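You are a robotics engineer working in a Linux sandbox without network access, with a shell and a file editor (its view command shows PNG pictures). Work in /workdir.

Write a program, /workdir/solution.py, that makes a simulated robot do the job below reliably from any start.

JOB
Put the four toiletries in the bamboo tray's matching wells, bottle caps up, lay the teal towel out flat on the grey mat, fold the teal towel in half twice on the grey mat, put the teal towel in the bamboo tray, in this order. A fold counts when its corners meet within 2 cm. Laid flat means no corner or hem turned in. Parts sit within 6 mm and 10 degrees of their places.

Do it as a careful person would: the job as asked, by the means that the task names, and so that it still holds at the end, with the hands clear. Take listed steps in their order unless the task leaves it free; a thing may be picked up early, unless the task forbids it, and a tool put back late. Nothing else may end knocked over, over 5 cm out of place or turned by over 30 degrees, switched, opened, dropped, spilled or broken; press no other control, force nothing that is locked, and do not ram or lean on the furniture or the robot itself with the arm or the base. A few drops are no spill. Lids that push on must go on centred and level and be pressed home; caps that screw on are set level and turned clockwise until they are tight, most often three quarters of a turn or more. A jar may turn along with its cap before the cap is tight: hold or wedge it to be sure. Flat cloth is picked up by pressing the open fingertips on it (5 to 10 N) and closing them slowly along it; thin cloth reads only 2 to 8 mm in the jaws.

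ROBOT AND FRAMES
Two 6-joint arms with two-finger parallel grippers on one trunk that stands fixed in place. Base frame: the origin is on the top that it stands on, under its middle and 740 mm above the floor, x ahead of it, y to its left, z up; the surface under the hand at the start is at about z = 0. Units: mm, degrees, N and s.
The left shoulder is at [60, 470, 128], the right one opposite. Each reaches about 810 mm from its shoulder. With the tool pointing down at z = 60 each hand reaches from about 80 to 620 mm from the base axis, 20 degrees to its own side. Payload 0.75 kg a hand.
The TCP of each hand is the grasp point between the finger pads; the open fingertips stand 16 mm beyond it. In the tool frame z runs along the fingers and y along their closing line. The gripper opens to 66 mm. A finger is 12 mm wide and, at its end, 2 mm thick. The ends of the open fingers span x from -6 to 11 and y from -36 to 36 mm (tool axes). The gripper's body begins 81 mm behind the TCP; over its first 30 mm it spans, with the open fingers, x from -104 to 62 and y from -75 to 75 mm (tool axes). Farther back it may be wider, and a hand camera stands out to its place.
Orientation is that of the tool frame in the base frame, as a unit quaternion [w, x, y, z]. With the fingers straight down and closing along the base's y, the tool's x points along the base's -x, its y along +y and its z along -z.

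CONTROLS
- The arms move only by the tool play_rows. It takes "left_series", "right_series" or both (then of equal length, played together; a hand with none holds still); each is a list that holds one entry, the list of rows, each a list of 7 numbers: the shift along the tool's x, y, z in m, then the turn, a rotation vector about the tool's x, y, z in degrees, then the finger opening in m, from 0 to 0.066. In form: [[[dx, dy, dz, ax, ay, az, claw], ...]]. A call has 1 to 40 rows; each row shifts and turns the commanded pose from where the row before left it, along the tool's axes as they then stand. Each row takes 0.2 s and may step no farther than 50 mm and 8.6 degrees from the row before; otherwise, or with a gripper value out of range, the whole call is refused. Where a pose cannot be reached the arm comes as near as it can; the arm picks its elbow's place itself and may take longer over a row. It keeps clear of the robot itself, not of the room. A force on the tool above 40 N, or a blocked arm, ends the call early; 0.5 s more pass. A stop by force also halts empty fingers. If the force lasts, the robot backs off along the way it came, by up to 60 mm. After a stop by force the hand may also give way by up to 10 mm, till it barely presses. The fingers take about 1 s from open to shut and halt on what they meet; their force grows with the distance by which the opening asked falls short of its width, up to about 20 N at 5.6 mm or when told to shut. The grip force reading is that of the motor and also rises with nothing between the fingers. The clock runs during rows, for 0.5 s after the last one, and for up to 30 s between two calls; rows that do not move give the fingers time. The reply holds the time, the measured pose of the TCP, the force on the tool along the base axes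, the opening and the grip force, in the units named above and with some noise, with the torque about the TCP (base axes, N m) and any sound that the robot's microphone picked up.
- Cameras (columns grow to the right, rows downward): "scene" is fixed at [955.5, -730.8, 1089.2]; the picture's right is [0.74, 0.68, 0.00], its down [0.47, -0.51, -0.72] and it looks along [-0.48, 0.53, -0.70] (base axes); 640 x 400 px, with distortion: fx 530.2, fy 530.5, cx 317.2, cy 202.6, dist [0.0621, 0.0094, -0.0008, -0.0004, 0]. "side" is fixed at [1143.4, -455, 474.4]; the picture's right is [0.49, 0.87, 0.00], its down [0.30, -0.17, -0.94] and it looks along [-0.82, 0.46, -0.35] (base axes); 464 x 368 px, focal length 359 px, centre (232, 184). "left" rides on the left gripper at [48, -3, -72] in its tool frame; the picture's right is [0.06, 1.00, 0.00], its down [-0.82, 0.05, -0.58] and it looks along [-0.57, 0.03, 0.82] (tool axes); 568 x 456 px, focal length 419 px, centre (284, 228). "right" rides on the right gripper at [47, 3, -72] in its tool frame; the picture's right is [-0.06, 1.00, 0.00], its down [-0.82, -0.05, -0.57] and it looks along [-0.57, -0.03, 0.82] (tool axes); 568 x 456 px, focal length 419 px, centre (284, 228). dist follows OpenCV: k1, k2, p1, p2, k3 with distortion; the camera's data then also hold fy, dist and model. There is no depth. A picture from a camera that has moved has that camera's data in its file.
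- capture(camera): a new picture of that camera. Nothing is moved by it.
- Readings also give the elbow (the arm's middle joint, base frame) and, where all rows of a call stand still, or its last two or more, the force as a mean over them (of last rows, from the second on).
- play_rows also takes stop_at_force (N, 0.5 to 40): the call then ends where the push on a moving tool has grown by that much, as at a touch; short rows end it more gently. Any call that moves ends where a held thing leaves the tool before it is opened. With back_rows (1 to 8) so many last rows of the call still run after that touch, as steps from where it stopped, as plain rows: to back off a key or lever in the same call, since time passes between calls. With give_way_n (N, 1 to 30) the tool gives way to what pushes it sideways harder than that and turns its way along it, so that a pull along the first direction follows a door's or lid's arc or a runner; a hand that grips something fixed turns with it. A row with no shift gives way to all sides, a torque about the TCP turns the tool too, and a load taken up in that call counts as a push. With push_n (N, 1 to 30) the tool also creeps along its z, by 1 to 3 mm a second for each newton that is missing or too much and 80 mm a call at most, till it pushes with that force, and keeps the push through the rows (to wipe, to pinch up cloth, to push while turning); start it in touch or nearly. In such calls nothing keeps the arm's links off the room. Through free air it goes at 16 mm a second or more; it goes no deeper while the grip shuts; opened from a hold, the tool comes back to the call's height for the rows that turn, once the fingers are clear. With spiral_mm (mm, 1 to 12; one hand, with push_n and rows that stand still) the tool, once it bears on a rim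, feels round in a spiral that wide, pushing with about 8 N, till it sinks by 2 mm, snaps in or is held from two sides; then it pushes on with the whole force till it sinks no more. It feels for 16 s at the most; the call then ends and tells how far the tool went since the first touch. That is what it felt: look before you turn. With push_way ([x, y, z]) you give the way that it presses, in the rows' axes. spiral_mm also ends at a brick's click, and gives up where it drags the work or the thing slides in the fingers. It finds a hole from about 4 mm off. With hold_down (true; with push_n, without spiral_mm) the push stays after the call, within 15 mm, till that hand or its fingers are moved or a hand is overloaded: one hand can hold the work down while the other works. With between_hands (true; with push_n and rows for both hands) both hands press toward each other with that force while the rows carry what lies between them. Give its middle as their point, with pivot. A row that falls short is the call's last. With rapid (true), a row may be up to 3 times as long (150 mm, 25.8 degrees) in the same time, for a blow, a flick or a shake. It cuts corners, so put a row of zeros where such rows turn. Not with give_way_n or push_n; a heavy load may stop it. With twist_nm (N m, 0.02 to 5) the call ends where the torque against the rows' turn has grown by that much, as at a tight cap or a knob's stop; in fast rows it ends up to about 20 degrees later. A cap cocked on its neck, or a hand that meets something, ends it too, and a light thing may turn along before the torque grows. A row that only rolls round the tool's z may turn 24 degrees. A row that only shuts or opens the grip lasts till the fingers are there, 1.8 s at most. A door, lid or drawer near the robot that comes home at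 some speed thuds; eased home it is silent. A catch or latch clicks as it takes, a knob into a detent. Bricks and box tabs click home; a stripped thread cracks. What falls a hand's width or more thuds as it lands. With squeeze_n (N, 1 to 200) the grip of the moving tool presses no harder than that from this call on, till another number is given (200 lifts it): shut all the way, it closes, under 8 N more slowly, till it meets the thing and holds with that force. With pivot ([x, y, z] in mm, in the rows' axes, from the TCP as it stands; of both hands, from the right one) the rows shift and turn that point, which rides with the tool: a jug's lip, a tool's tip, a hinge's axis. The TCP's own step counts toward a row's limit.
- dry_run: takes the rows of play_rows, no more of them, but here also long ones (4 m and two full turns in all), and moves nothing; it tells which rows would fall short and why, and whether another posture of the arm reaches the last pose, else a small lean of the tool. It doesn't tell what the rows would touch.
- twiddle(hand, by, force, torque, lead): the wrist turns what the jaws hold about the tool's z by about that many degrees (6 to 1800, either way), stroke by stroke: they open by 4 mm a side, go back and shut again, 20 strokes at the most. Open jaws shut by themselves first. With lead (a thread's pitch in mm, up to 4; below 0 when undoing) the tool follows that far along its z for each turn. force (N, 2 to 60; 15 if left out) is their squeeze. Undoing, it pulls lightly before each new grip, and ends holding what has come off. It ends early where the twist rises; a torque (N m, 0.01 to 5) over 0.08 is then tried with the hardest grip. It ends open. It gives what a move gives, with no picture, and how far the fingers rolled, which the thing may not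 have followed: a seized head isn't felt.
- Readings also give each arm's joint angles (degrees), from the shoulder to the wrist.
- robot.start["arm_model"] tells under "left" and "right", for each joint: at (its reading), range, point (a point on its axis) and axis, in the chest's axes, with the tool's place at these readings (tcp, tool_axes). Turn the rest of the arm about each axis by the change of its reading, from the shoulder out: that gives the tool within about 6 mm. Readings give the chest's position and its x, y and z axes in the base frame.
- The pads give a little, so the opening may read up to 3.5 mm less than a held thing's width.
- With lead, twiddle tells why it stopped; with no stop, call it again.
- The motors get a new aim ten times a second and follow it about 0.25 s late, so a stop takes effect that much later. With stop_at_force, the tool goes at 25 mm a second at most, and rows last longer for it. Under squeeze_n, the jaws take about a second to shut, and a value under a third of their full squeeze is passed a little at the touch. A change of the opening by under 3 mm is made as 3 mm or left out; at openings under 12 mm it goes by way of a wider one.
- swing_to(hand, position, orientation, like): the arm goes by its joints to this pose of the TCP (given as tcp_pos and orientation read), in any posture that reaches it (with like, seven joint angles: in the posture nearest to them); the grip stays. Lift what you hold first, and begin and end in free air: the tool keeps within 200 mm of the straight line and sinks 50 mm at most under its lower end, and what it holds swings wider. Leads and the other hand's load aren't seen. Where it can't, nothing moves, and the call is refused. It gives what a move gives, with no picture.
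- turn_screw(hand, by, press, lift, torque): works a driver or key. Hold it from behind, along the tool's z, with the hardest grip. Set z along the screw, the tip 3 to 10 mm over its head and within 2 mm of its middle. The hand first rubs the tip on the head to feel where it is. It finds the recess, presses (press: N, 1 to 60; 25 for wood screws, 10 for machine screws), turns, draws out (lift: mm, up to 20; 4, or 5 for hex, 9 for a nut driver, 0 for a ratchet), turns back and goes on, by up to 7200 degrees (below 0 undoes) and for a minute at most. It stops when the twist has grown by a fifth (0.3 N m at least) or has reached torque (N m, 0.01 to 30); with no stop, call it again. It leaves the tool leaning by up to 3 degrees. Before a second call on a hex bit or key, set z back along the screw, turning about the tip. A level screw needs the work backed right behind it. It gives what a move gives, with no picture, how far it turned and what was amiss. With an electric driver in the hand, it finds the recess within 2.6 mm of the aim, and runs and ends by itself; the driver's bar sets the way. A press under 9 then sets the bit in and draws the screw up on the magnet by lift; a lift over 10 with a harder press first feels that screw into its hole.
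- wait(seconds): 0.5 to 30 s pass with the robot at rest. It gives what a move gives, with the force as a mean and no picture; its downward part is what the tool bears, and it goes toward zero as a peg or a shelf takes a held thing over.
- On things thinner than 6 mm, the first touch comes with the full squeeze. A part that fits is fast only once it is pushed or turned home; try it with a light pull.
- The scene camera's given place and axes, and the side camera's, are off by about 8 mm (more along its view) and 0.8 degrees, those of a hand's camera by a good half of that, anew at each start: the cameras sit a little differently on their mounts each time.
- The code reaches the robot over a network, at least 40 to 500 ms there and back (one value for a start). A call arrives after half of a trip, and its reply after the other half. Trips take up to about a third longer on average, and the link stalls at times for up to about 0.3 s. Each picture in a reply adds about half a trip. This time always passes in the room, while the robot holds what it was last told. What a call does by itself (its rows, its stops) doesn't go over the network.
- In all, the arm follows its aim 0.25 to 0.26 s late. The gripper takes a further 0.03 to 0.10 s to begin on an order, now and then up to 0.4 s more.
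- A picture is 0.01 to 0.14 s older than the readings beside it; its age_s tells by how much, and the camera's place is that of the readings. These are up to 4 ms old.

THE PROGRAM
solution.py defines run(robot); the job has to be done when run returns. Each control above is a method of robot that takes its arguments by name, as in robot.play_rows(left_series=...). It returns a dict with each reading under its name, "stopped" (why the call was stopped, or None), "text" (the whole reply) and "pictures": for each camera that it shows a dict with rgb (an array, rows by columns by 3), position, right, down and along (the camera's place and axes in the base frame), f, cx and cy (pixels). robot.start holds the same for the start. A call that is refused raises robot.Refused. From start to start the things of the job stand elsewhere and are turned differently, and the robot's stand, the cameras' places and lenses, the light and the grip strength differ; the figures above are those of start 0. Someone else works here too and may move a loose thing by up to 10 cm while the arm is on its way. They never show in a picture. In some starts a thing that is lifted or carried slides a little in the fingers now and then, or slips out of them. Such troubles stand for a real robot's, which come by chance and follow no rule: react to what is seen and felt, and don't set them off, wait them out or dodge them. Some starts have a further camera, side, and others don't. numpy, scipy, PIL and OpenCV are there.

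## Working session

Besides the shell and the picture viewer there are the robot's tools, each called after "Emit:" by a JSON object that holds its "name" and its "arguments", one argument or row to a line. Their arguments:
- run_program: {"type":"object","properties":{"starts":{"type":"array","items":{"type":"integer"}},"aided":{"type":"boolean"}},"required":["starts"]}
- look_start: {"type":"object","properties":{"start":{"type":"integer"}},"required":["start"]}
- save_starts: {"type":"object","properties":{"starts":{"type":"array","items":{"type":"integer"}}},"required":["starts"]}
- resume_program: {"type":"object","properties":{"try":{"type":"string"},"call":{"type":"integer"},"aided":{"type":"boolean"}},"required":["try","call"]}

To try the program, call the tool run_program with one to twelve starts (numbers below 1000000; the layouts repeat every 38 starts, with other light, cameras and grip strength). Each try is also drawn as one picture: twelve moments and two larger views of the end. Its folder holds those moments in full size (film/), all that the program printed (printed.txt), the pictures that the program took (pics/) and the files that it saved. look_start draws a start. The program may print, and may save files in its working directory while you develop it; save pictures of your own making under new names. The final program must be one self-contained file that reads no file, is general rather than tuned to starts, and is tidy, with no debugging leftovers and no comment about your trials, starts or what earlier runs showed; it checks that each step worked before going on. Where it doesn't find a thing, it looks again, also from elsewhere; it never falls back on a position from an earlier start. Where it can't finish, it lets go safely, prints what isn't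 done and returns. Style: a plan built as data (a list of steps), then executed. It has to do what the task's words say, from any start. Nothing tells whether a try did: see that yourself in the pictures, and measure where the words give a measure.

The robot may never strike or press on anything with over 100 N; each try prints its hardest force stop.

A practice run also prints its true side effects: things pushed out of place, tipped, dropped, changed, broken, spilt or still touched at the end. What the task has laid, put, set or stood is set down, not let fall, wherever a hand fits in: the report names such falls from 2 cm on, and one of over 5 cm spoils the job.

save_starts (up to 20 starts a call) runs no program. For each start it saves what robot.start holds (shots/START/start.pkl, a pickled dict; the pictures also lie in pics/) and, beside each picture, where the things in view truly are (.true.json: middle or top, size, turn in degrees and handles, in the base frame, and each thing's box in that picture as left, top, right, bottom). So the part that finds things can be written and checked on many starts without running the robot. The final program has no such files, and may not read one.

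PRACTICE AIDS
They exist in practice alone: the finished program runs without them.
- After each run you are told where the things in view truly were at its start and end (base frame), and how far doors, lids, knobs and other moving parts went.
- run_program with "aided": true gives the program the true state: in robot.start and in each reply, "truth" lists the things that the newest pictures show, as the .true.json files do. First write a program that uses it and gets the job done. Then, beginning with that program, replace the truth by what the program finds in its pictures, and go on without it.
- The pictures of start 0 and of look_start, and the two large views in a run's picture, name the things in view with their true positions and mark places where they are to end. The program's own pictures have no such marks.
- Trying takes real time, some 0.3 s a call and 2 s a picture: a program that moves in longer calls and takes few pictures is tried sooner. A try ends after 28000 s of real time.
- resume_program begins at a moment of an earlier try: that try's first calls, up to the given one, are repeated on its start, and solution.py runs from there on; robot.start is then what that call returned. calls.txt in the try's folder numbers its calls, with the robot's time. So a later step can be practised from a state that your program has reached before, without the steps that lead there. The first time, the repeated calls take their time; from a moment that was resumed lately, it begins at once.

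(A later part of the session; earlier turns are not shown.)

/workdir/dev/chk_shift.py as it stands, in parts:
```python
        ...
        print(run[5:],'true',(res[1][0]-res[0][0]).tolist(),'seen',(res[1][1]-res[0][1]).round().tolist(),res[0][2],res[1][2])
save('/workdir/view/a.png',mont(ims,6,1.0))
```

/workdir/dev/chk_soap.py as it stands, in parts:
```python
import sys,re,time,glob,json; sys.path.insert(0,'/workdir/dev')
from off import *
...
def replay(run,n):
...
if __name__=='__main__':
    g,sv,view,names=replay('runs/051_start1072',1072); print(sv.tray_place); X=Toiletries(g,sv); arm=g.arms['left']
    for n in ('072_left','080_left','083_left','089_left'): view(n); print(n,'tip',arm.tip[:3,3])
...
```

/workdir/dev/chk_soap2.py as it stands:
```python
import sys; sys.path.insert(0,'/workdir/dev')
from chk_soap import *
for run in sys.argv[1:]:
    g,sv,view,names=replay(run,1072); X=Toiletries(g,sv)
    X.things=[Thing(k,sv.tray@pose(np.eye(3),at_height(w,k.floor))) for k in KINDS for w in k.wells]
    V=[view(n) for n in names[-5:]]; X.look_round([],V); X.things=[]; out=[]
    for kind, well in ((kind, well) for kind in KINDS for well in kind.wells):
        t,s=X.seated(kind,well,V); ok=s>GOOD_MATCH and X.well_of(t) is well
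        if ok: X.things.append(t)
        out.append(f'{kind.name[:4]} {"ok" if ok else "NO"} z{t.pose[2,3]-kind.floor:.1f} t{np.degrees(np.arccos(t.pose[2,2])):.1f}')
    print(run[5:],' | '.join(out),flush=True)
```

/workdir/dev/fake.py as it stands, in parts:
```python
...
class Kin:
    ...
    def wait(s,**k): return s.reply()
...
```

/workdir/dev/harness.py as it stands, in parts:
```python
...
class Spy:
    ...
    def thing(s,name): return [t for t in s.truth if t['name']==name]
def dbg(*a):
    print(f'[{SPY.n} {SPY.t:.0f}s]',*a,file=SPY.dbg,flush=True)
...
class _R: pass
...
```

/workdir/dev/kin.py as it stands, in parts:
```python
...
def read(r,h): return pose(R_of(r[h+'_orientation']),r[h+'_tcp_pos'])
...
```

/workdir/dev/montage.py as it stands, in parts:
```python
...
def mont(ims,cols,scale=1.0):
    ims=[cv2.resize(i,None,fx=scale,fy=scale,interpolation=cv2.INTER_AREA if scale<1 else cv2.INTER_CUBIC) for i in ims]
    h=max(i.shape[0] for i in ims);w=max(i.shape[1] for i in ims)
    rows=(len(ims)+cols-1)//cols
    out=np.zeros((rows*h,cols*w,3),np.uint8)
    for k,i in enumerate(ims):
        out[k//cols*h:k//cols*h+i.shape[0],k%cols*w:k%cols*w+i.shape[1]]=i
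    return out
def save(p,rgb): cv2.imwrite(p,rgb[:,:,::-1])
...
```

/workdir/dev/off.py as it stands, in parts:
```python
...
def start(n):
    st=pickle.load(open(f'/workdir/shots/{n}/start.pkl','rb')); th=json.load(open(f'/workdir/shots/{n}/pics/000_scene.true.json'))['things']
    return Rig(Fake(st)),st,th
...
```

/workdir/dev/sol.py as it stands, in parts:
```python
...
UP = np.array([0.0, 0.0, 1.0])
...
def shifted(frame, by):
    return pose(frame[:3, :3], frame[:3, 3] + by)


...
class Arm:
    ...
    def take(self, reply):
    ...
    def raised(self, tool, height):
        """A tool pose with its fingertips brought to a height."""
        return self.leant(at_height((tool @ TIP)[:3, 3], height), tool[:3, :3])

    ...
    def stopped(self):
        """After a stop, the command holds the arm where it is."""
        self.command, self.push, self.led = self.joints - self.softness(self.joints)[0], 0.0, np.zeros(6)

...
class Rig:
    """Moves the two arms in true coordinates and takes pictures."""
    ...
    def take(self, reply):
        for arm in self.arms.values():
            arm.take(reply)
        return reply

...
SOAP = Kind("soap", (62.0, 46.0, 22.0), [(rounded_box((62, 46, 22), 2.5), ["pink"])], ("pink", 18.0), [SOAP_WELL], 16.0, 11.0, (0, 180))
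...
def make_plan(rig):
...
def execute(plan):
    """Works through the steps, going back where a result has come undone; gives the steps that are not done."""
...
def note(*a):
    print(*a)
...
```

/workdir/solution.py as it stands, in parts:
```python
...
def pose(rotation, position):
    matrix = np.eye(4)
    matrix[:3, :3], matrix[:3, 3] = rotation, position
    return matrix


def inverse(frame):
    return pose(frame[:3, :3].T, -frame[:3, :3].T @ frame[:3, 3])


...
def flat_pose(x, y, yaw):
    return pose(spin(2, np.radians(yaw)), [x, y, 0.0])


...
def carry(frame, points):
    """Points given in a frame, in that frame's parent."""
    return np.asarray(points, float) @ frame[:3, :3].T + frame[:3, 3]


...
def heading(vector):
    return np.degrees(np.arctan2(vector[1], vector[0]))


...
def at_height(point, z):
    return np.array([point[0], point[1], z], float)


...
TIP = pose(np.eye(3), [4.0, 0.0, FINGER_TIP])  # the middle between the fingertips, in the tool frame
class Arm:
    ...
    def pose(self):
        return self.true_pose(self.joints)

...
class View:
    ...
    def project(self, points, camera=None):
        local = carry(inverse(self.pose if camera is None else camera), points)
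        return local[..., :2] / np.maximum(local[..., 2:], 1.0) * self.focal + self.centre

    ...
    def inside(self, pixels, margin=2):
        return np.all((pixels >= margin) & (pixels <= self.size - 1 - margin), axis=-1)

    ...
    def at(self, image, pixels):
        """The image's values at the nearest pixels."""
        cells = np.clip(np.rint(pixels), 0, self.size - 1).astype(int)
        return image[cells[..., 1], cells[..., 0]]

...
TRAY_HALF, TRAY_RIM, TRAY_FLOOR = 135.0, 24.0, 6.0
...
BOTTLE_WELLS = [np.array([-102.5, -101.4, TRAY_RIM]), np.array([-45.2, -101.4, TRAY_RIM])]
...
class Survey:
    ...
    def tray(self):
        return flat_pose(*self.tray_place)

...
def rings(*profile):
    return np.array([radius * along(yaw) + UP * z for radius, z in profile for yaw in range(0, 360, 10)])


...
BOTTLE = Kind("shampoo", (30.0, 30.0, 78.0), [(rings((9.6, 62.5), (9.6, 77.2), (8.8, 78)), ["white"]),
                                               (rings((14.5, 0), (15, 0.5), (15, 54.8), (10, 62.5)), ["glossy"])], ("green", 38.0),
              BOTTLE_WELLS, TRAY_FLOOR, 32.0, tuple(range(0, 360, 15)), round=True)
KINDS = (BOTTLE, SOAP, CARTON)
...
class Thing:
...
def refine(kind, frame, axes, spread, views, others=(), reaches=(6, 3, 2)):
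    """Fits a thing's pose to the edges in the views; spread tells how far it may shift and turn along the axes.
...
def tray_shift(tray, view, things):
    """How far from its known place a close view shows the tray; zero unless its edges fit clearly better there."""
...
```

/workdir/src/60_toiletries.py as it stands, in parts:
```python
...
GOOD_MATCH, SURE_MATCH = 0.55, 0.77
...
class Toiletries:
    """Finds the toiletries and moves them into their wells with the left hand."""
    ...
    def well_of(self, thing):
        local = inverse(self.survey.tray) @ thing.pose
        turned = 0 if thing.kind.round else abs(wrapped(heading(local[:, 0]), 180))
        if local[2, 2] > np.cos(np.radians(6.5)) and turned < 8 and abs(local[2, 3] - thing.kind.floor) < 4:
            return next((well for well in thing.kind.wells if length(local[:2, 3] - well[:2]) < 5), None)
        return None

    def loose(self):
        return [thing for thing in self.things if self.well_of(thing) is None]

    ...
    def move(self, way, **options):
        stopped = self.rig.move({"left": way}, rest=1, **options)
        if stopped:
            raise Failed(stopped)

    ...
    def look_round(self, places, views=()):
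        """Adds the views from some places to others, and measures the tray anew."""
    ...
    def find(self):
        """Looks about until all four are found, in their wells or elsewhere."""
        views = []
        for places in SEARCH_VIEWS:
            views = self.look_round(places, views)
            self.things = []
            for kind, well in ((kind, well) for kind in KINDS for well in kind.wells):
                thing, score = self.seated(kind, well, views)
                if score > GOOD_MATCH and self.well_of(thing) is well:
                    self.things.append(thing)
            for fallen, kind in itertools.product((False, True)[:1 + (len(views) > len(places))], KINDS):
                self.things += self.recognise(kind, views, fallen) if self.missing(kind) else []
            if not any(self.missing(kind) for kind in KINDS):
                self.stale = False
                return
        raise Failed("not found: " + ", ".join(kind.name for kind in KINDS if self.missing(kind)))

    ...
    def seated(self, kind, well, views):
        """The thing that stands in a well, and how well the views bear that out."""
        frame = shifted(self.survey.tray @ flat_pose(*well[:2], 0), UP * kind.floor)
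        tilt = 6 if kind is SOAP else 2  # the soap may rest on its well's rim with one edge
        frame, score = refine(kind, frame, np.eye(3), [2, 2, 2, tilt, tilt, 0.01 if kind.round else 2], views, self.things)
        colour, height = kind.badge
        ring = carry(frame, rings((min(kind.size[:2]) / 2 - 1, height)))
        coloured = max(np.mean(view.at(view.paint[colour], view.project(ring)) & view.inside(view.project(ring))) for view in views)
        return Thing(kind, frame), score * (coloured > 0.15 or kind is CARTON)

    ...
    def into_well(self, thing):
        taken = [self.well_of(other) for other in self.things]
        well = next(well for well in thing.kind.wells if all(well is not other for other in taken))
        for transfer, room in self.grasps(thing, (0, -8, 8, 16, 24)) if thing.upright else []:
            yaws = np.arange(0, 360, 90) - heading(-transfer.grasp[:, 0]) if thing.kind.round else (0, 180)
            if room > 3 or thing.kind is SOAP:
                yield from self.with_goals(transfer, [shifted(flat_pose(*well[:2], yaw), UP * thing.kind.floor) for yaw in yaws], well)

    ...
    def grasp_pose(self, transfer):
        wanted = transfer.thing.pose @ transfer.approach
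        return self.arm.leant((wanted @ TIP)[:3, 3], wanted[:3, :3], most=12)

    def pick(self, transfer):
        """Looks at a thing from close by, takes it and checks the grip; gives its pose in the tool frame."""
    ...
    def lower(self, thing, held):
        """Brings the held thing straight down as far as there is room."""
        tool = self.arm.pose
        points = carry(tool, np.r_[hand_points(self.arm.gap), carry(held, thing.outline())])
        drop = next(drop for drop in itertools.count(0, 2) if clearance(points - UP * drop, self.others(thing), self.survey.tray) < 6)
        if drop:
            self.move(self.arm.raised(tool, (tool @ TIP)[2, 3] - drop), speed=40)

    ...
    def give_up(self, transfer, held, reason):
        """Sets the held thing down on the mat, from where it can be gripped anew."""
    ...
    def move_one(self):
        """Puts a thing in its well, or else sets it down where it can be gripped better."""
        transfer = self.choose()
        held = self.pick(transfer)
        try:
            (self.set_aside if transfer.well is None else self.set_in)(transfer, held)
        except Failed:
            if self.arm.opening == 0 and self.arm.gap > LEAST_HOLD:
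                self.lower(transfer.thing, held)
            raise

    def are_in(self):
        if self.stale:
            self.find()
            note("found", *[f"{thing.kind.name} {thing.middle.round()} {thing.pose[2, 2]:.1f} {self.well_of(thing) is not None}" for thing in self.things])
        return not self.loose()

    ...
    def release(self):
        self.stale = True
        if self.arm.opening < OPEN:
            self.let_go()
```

```bash
cd /workdir && python3 - <<'E'
p='src/60_toiletries.py'; s=open(p).read()
s=s.replace('''                self.lower(transfer.thing, held)
            raise
''','''                self.lower(transfer.thing, held)
            raise
        if not self.loose():
            self.stale = True  # all four get one more look, from several sides
''')
open(p,'w').write(s)
E
python3 dev/build.py; cp sol_v4.py solution.py; python3 - <<'E'
import sys; sys.path.insert(0,'/workdir/dev')
from chk_soap import *
run='runs/046_start1058'
g,sv,view,names=replay(run,1072); X=Toiletries(g,sv); print(names[-12:],sv.tray_place)
X.things=[Thing(k,sv.tray@pose(np.eye(3),at_height(w,k.floor))) for k in KINDS for w in k.wells]
V=[view(n) for n in names[-5:]]; print(tray_shift(sv.tray,V[0],X.things)); X.look_round([],V); print(sv.tray_place); X.things=[]
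t,s=X.seated(BOTTLE,BOTTLE_WELLS[0],V); print(s,(inverse(sv.tray)@t.pose)[:3,3], refine(BOTTLE,t.pose,np.eye(3),[2,2,2,2,2,.01],V)[1])
ring=carry(t.pose,rings((14,38))); print([np.mean(v.at(v.paint['green'],v.project(ring))&v.inside(v.project(ring))) for v in V])
save('view/a.png',mont([np.clip(v.rgb*1.3,0,255).astype(np.uint8) for v in V[:3]],3,1.0))
E
```

```text
['298_left', '299_right', '317_scene', '319_scene', '320_left', '321_right', '323_left', '325_left', '327_left', '329_left', '331_left', '333_left'] [390.92 409.74  -0.03]
[0. 0. 0.]
[393.5  412.12  -0.05]
0.4261286808894231 [-103.33 -101.58    5.44] 1.0
[np.float64(0.2777777777777778), np.float64(0.0), np.float64(0.0), np.float64(0.0), np.float64(0.0)]
```

View /workdir/view/a.png

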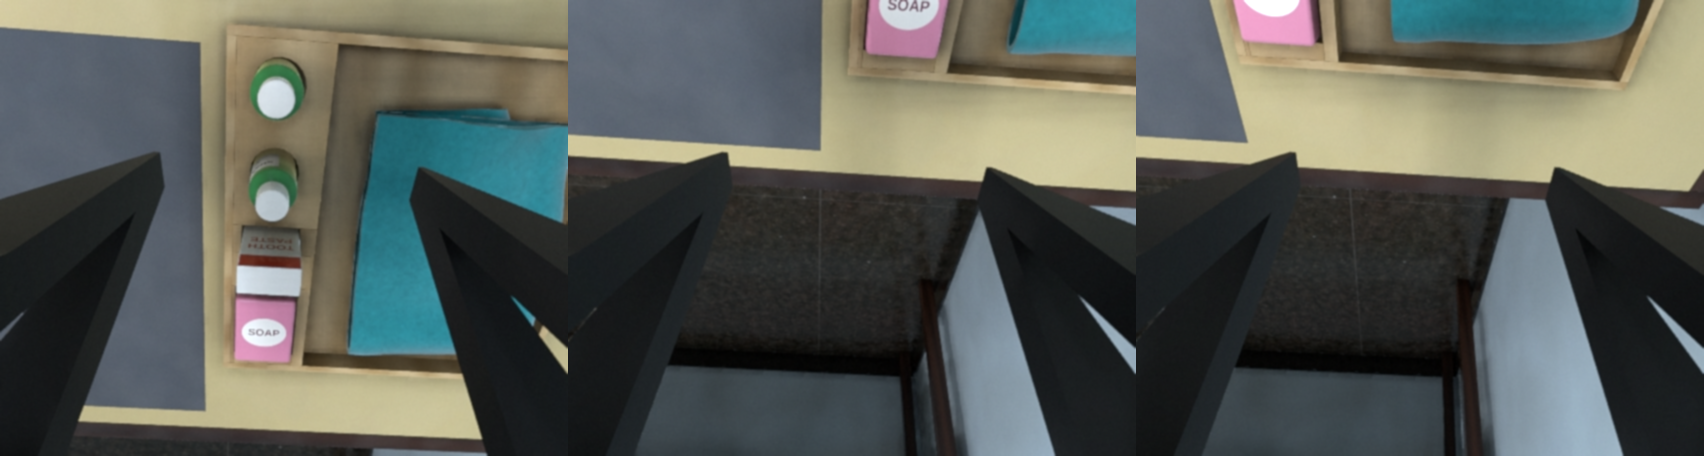

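```bash
cd /workdir && python3 - <<'E'
p='src/60_toiletries.py'; s=open(p).read()
s=s.replace("0.01 if kind.round else 2], views, self.things)","0.01 if kind.round else 2], views, self.things, (6, 6, 3, 2))")
open(p,'w').write(s)
E
cat > dev/exp_s2.py <<'E'
def step_note(plan): return ''
def run(robot):
    robot=Spy(robot); f=_R(); f.start=_pk.load(open('/workdir/shots/1072/start.pkl','rb')); g=Rig(f); g.robot=robot; robot.rig=g
    g.take(robot.wait(seconds=0.5))
    for a in g.arms.values(): a.stopped()
    try:
        plan=make_plan(g)[:2]; X=plan[1].act.__self__; real=X.choose; n=[0]
        X.move(X.arm.raised(X.arm.pose,220))
        def choose():
            t=real()
            if t.thing.kind is SOAP:
                n[0]+=1; dbg('SOAP',t.thing.pose[:3,3])
            return t
        X.choose=choose
        dbg('LEFT',[s.name for s in execute(plan)])
        # a grip that is too low: take the soap out again and grip it near its foot
        soap=[t for t in X.things if t.kind is SOAP][0]; well=X.well_of
        X.well_of=lambda t: None if t is soap else well(t)
        tf=min(X.into_well(soap),key=lambda t:t.cost); X.well_of=well; held=X.pick(tf)
        try: X.give_up(tf,held,'test')
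        except Failed as e: dbg('out',e); X.release()
        def low():
            t=real(); X.choose=real; t.approach=shifted(t.approach,-9*UP); dbg('LOW'); return t
        X.choose=low
        dbg('LEFT',[s.name for s in execute(plan[1:])])
    except Exception: dbg(_tb.format_exc())
E
python3 dev/build.py dev/exp_s2.py; (timeout 280 python3 dev/chk_soap2.py runs/051_* runs/046_start105[0-5] > /tmp/s1.txt 2>&1 & timeout 280 python3 dev/chk_soap2.py runs/047_* runs/046_start105[6-9] runs/046_start10[04]* > /tmp/s2.txt 2>&1; wait); cat /tmp/s1.txt /tmp/s2.txt | grep "NO\|1058\|Error"; cat /tmp/s1.txt /tmp/s2.txt | wc -l
```

```text
051_start1072 sham ok z-0.4 t0.5 | sham ok z0.1 t0.9 | soap NO z3.4 t10.8 | toot ok z0.5 t1.0
046_start1058 sham ok z1.3 t1.5 | sham ok z1.4 t1.8 | soap ok z0.9 t3.3 | toot ok z2.2 t3.0
36
```

Emit:
{"name": "resume_program", "arguments": {
  "try": "051_start1072",
  "call": 78,
  "aided": true
}}

```text
start 1072: the program ran to its end; ended at 435 s after 202 calls; force stops 0; side effects: none; picture: runs/054_start1072/film.png
truly, at the start (base frame, mm): boxed soap middle [591.0, 198.0, 11.0], turned 161.0 degrees; toothpaste carton middle [559.0, 296.0, 38.0], turned 75.0 degrees; little shampoo bottle middle [634.0, 280.0, 39.0], turned 179.0 degrees; little shampoo bottle middle [554.0, 366.0, 39.0], turned 87.0 degrees; teal towel middle [484.0, -451.0, 21.0], its own corners [[511.0, -483.0, 3.0], [427.0, -553.0, 16.0], [446.0, -323.0, 3.0], [613.0, -423.0, 3.0]], 32% lying open; grey mat top [435.0, -80.0, 0.0], turned 90.0 degrees; bamboo tray top [388.0, 341.0, 6.0], turned 90.0 degrees; bamboo tray middle [388.0, 310.0, 12.0], turned 90.0 degrees
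truly, at the end (base frame, mm): boxed soap middle [471.0, 209.0, 27.0], turned 90.0 degrees; toothpaste carton middle [397.0, 209.0, 44.0], turned 90.0 degrees; little shampoo bottle middle [345.0, 207.0, 45.0], turned 163.0 degrees; little shampoo bottle middle [287.0, 208.0, 45.0], turned 63.0 degrees; teal towel middle [484.0, -451.0, 21.0], its own corners [[511.0, -483.0, 3.0], [427.0, -553.0, 16.0], [446.0, -323.0, 3.0], [613.0, -423.0, 3.0]], 32% lying open; grey mat top [435.0, -80.0, 0.0], turned 90.0 degrees; bamboo tray top [388.0, 341.0, 6.0], turned 90.0 degrees; bamboo tray middle [388.0, 310.0, 12.0], turned 90.0 degrees
done: find the mat and the tray
done: put the toiletries in their wells
put the toiletries in their wells: the soap is held too near its foot
done: put the toiletries in their wells
```

```bash
cd /workdir && cp sol_v4.py solution.py; d=$(ls -d runs/05[4-9]_start1072 | tail -1); cut -c1-190 $d/dbg.txt | grep -v "\] tray \|\] lined\|\] close\|\] follow"
```

```text
[2 117s] sound {('left', 'mat'): 0, ('right', 'mat'): 0, ('left', 'tray'): 0}
[28 153s] sound {('left', 'mat'): 399, ('right', 'mat'): 644, ('left', 'tray'): 610}
[28 153s] DONE find the mat and the tray 
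[38 167s]   cand shampoo False [630.1 277.8  39.4] 1.0 0.99
[38 167s]   cand shampoo False [550.7 365.   39.6] 1.0 0.96
[38 167s]   cand shampoo False [594.3 285.1  38.8] 1.0 0.25
[38 167s]   cand soap False [473.5 207.6  17.1] 1.0 0.58
[38 167s]   cand soap False [474.6 197.3  34.6] 1.0 0.54
[50 193s]   cand shampoo False [629.7 277.9  39.6] 1.0 0.98
[50 193s]   cand shampoo False [550.6 364.9  39.8] 1.0 0.95
[50 193s]   cand shampoo False [629.3 272.3  39.1] 1.0 0.4
[50 193s]   cand shampoo False [608.6 284.   38.8] 1.0 0.27
[50 193s]   cand soap False [467.4 206.1  33.4] 1.0 0.8
[50 193s]   cand soap False [467.4 206.1  33.4] 1.0 0.8
[50 193s]   cand soap False [474.2 215.   34.5] 1.0 0.5
[50 193s]   cand soap False [473.7 202.9  17.2] 1.0 0.36
[50 193s]   cand soap False [473.7 202.3  17.4] 1.0 0.36
[50 193s]   cand soap False [473.8 202.5  17.2] 1.0 0.36
[50 193s] found toothpaste [392. 208.  43.] 1.0 True shampoo [630. 278.  40.] 1.0 False shampoo [551. 365.  40.] 1.0 False soap [467. 206.  33.] 1.0 False
[50 193s] choose into_well soap [467.4 206.1  33.4] [-0. -0. -1.] -67
[50 193s] SOAP [467.4 206.1  22.4]
[55 211s] at [0.4 0.3 0.4]
[56 213s] grip 46.4 46.01
[58 214s] hold [-0.1 -0.4  4.2] [0.2 0.4 0.3] 0.74
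[59 214s] hold [ 0.2 -0.  -0.1] [ 0.2 -0.1 -0. ] 0.71
[61 217s] hold [-0.  -0.1  0. ] [ 0.1 -0.1  0. ] 0.65
[66 224s] hold [ 0.3 -0.  -0.1] [-0.   0.3  0. ] 0.74
[66 224s] entered [0.1 0.4 0.8]
[71 231s] seated [-0.7 -0.1 -0.1] [0.3 1.3 0.3] 1.0
[71 231s] choose into_well shampoo [550.6 364.9  32.8] [-0. -0. -1.] -63
[76 240s] at [-0.5  0.4 -0.6]
[77 242s] grip 28.2 30.09
[79 246s] hold [0.  0.  0.5] [-0.   0.5  0. ] 0.98
[80 246s] hold [ 0. -0.  0.] [0.  0.  0.1] 0.98
[82 249s] hold [ 0.  0. -0.] [-0.   0.   0.1] 0.99
[87 256s] hold [ 0.2 -0.  -0.1] [0.  0.1 0. ] 0.9
[87 256s] entered [-0.6  1.3 -0.5]
[92 263s] seated [ 0.5 -0.3 -0.4] [ 0.1  0.9 -0.3] 1.0
[92 263s] choose into_well shampoo [629.8 277.9  32.6] [ 0.1  0.  -1. ] -60
[97 273s] at [-3.5  0.2 -6.8]
[98 275s] grip 28.2 30.03
[100 279s] hold [ 0.  -0.1  0.5] [ 0.3  0.8 -0.1] 0.95
[101 279s] hold [ 0. -0.  0.] [ 0.   0.  -0.1] 0.96
[103 282s] hold [ 0.  -0.   0.2] [ 0.   0.1 -0.1] 0.97
[108 289s] hold [ 0.5  0.  -0.4] [-0.   0.1 -0. ] 0.82
[108 289s] entered [0.1 1.4 0.2]
[113 296s] seated [ 0.6 -0.9 -0.3] [ 0.2  1.3 -0.4] 1.0
[123 309s] found shampoo [282. 208.  45.] 1.0 True shampoo [339. 207.  45.] 1.0 True soap [467. 207.  27.] 1.0 True toothpaste [392. 208.  44.] 1.0 True
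[123 309s] DONE put the toiletries in their wells 
[123 309s] LEFT []
[128 320s] at [-0.3 -0.3  0.5]
[129 321s] grip 45.1 46.28
[131 324s] hold [-0.1  0.1  0.2] [-0.3 -0.4 -0.2] 0.8
[136 333s] out the soap test
[146 347s]   cand soap False [498.6  88.4  11.5] 1.0 0.98
[146 347s]   cand soap False [506.5  96.4  11.7] 1.0 0.45
[146 347s] found shampoo [283. 207.  45.] 1.0 True shampoo [340. 206.  45.] 1.0 True toothpaste [393. 208.  44.] 1.0 True soap [499.  88.  12.] 1.0 False
[146 347s] choose into_well soap [498.6  88.4  11.5] [ 0. -0. -1.] -80
[146 347s] LOW
[151 359s] at [ 0.7  0.1 -2.4]
[152 361s] grip 45.1 46.01
[154 363s] hold [-0.3  0.   0.7] [-0.1  0.6 -0.2] 0.87
[156 367s] hold [-0.  -0.  -0.2] [-0.  -0.4  0. ] 0.83
[161 375s] FAILED the soap is held too near its foot
[171 389s]   cand soap False [500.   87.3  11.4] 1.0 0.96
[171 389s]   cand soap False [507.9  95.2  11.3] 1.0 0.44
[171 389s] found shampoo [282. 208.  45.] 1.0 True shampoo [340. 207.  45.] 1.0 True toothpaste [393. 208.  44.] 1.0 True soap [500.  87.  11.] 1.0 False
[171 389s] choose into_well soap [500.   87.3  11.4] [ 0. -0. -1.] -80
[176 400s] at [ 0.   0.9 -0.6]
[177 402s] grip 45.1 46.0
[179 405s] hold [-0.8 -0.   0.7] [ 0.2  0.5 -0.2] 0.92
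[180 405s] hold [-0. -0.  0.] [ 0.1  0.1 -0. ] 0.93
[182 408s] hold [ 0. -0. -0.] [ 0.1 -0.   0. ] 0.95
[187 414s] hold [-0.1  0.  -0.2] [-0.1 -0.4 -0.1] 0.8
[187 414s] entered [ 0.3  0.3 -0. ]
[192 421s] seated [-0.5  0.2 -0.1] [ 0.6  0.4 -0.5] 1.0
[202 435s] found shampoo [282. 208.  45.] 1.0 True shampoo [340. 207.  45.] 1.0 True soap [467. 207.  27.] 1.0 True toothpaste [392. 208.  44.] 1.0 True
[202 435s] DONE put the toiletries in their wells 
[202 435s] LEFT []
```

```bash
cd /workdir && python3 - <<'E'
p='src/60_toiletries.py'; s=open(p).read()
s=s.replace('''                if score > GOOD_MATCH and self.well_of(thing) is well:
                    self.things.append(thing)
''','''                if score > GOOD_MATCH and self.well_of(thing) is well:
                    self.things.append(thing)
                elif score > SURE_MATCH and kind is SOAP:  # caught on the rim: it is gripped as if it lay level there
                    self.things.append(Thing(kind, shifted(flat_pose(*thing.pose[:2, 3], heading(thing.pose[:, 0])), UP * (TRAY_RIM - 2))))
''')
open(p,'w').write(s)
E
python3 dev/build.py && python3 dev/lint.py && python3 - <<'E'
import sys; sys.path.insert(0,'/workdir/dev')
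from chk_soap import *
for run,first in (('runs/051_start1072',None),('runs/051_start1075',None),('runs/051_start1072',['033_left','036_left','038_left','041_left','043_left'])):
    g,sv,view,names=replay(run,1072); X=Toiletries(g,sv); it=iter(first or names[-5:]); X.look_from=lambda *a:view(next(it)); g.arms['left'].wall=sv.tray_place[1]+285
    print(X.are_in(),[(t.kind.name,t.pose[:3,3].round().tolist()) for t in X.loose()])
    if X.loose(): t=X.choose(); print('  ',t.thing.kind.name,(X.grasp_pose(t)@TIP)[:3,3],t.well)
E
cp solution.py sol_v5.py; rm -rf src_v5; cp -r src src_v5; grep -c "note(\|dbg(\|open(" solution.py; diff sol_v4.py solution.py
```

```text
undefined set()
2139 lines
False [('soap', [467.0, 204.0, 22.0])]
   soap [467.13 203.79  33.  ] [  84.  -101.5   24. ]
True []
False [('shampoo', [549.0, 365.0, 1.0]), ('shampoo', [628.0, 278.0, 0.0]), ('soap', [585.0, 197.0, 0.0]), ('toothpaste', [554.0, 294.0, 0.0])]
   toothpaste [553.52 294.43  38.05] [   8.7 -101.3   24. ]
0
1050a1051
> LEAST_FOOT = 5.5  # how far a thing has to stand out beyond the fingertips to enter its well
1079c1080
<         if thing.upright and turned < 8 and abs(local[2, 3] - thing.kind.floor) < 4:
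---
>         if local[2, 2] > np.cos(np.radians(6.5)) and turned < 8 and abs(local[2, 3] - thing.kind.floor) < 4:
1147a1149,1150
>                 elif score > SURE_MATCH and kind is SOAP:  # caught on the rim: it is gripped as if it lay level there
>                     self.things.append(Thing(kind, shifted(flat_pose(*thing.pose[:2, 3], heading(thing.pose[:, 0])), UP * (TRAY_RIM - 2))))
1181c1184,1185
<         frame, score = refine(kind, frame, np.eye(3), [2, 2, 2, 2, 2, 0.01 if kind.round else 2], views, self.things)
---
>         tilt = 6 if kind is SOAP else 2  # the soap may rest on its well's rim with one edge
>         frame, score = refine(kind, frame, np.eye(3), [2, 2, 2, tilt, tilt, 0.01 if kind.round else 2], views, self.things, (6, 6, 3, 2))
1364a1369,1377
>     def give_up(self, transfer, held, reason):
>         """Sets the held thing down on the mat, from where it can be gripped anew."""
>         thing, spare = transfer.thing, replace(transfer, approach=inverse(held), grasp=inverse(held))
>         thing.pose = self.arm.pose @ held
>         goals = [shifted(goal, 3 * UP) for goal in self.spare_goals(thing, np.eye(3))]
>         for option in sorted(self.with_goals(spare, goals), key=lambda option: option.cost)[:1]:
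>             self.set_aside(option, held)
>         raise Failed(f"the {thing.kind.name} {reason}")
> 
1393a1407,1408
>         if (inverse(held) @ TIP)[2, 3] < LEAST_FOOT:
>             self.give_up(transfer, held, "is held too near its foot")
1406,1410c1421
<             spare = replace(transfer, approach=inverse(held), grasp=inverse(held))
<             thing.pose = arm.pose @ held
<             for option in sorted(self.with_goals(spare, self.spare_goals(thing, np.eye(3))), key=lambda option: option.cost)[:1]:
<                 self.set_aside(option, held)
<             raise Failed(f"the {kind.name} does not go into its well")
---
>             self.give_up(transfer, held, "does not go into its well")
1433a1445,1446
>         if not self.loose():
>             self.stale = True  # all four get one more look, from several sides
```

```bash
cd /workdir && cmp solution.py sol_v5.py && echo same && python3 dev/lint.py; wc -l solution.py; ls runs | tail -5
```

```text
same
undefined set()
2139 lines
2138 solution.py
051_start1081
051_start1082
051_start1083
053_start1072
054_start1072
```

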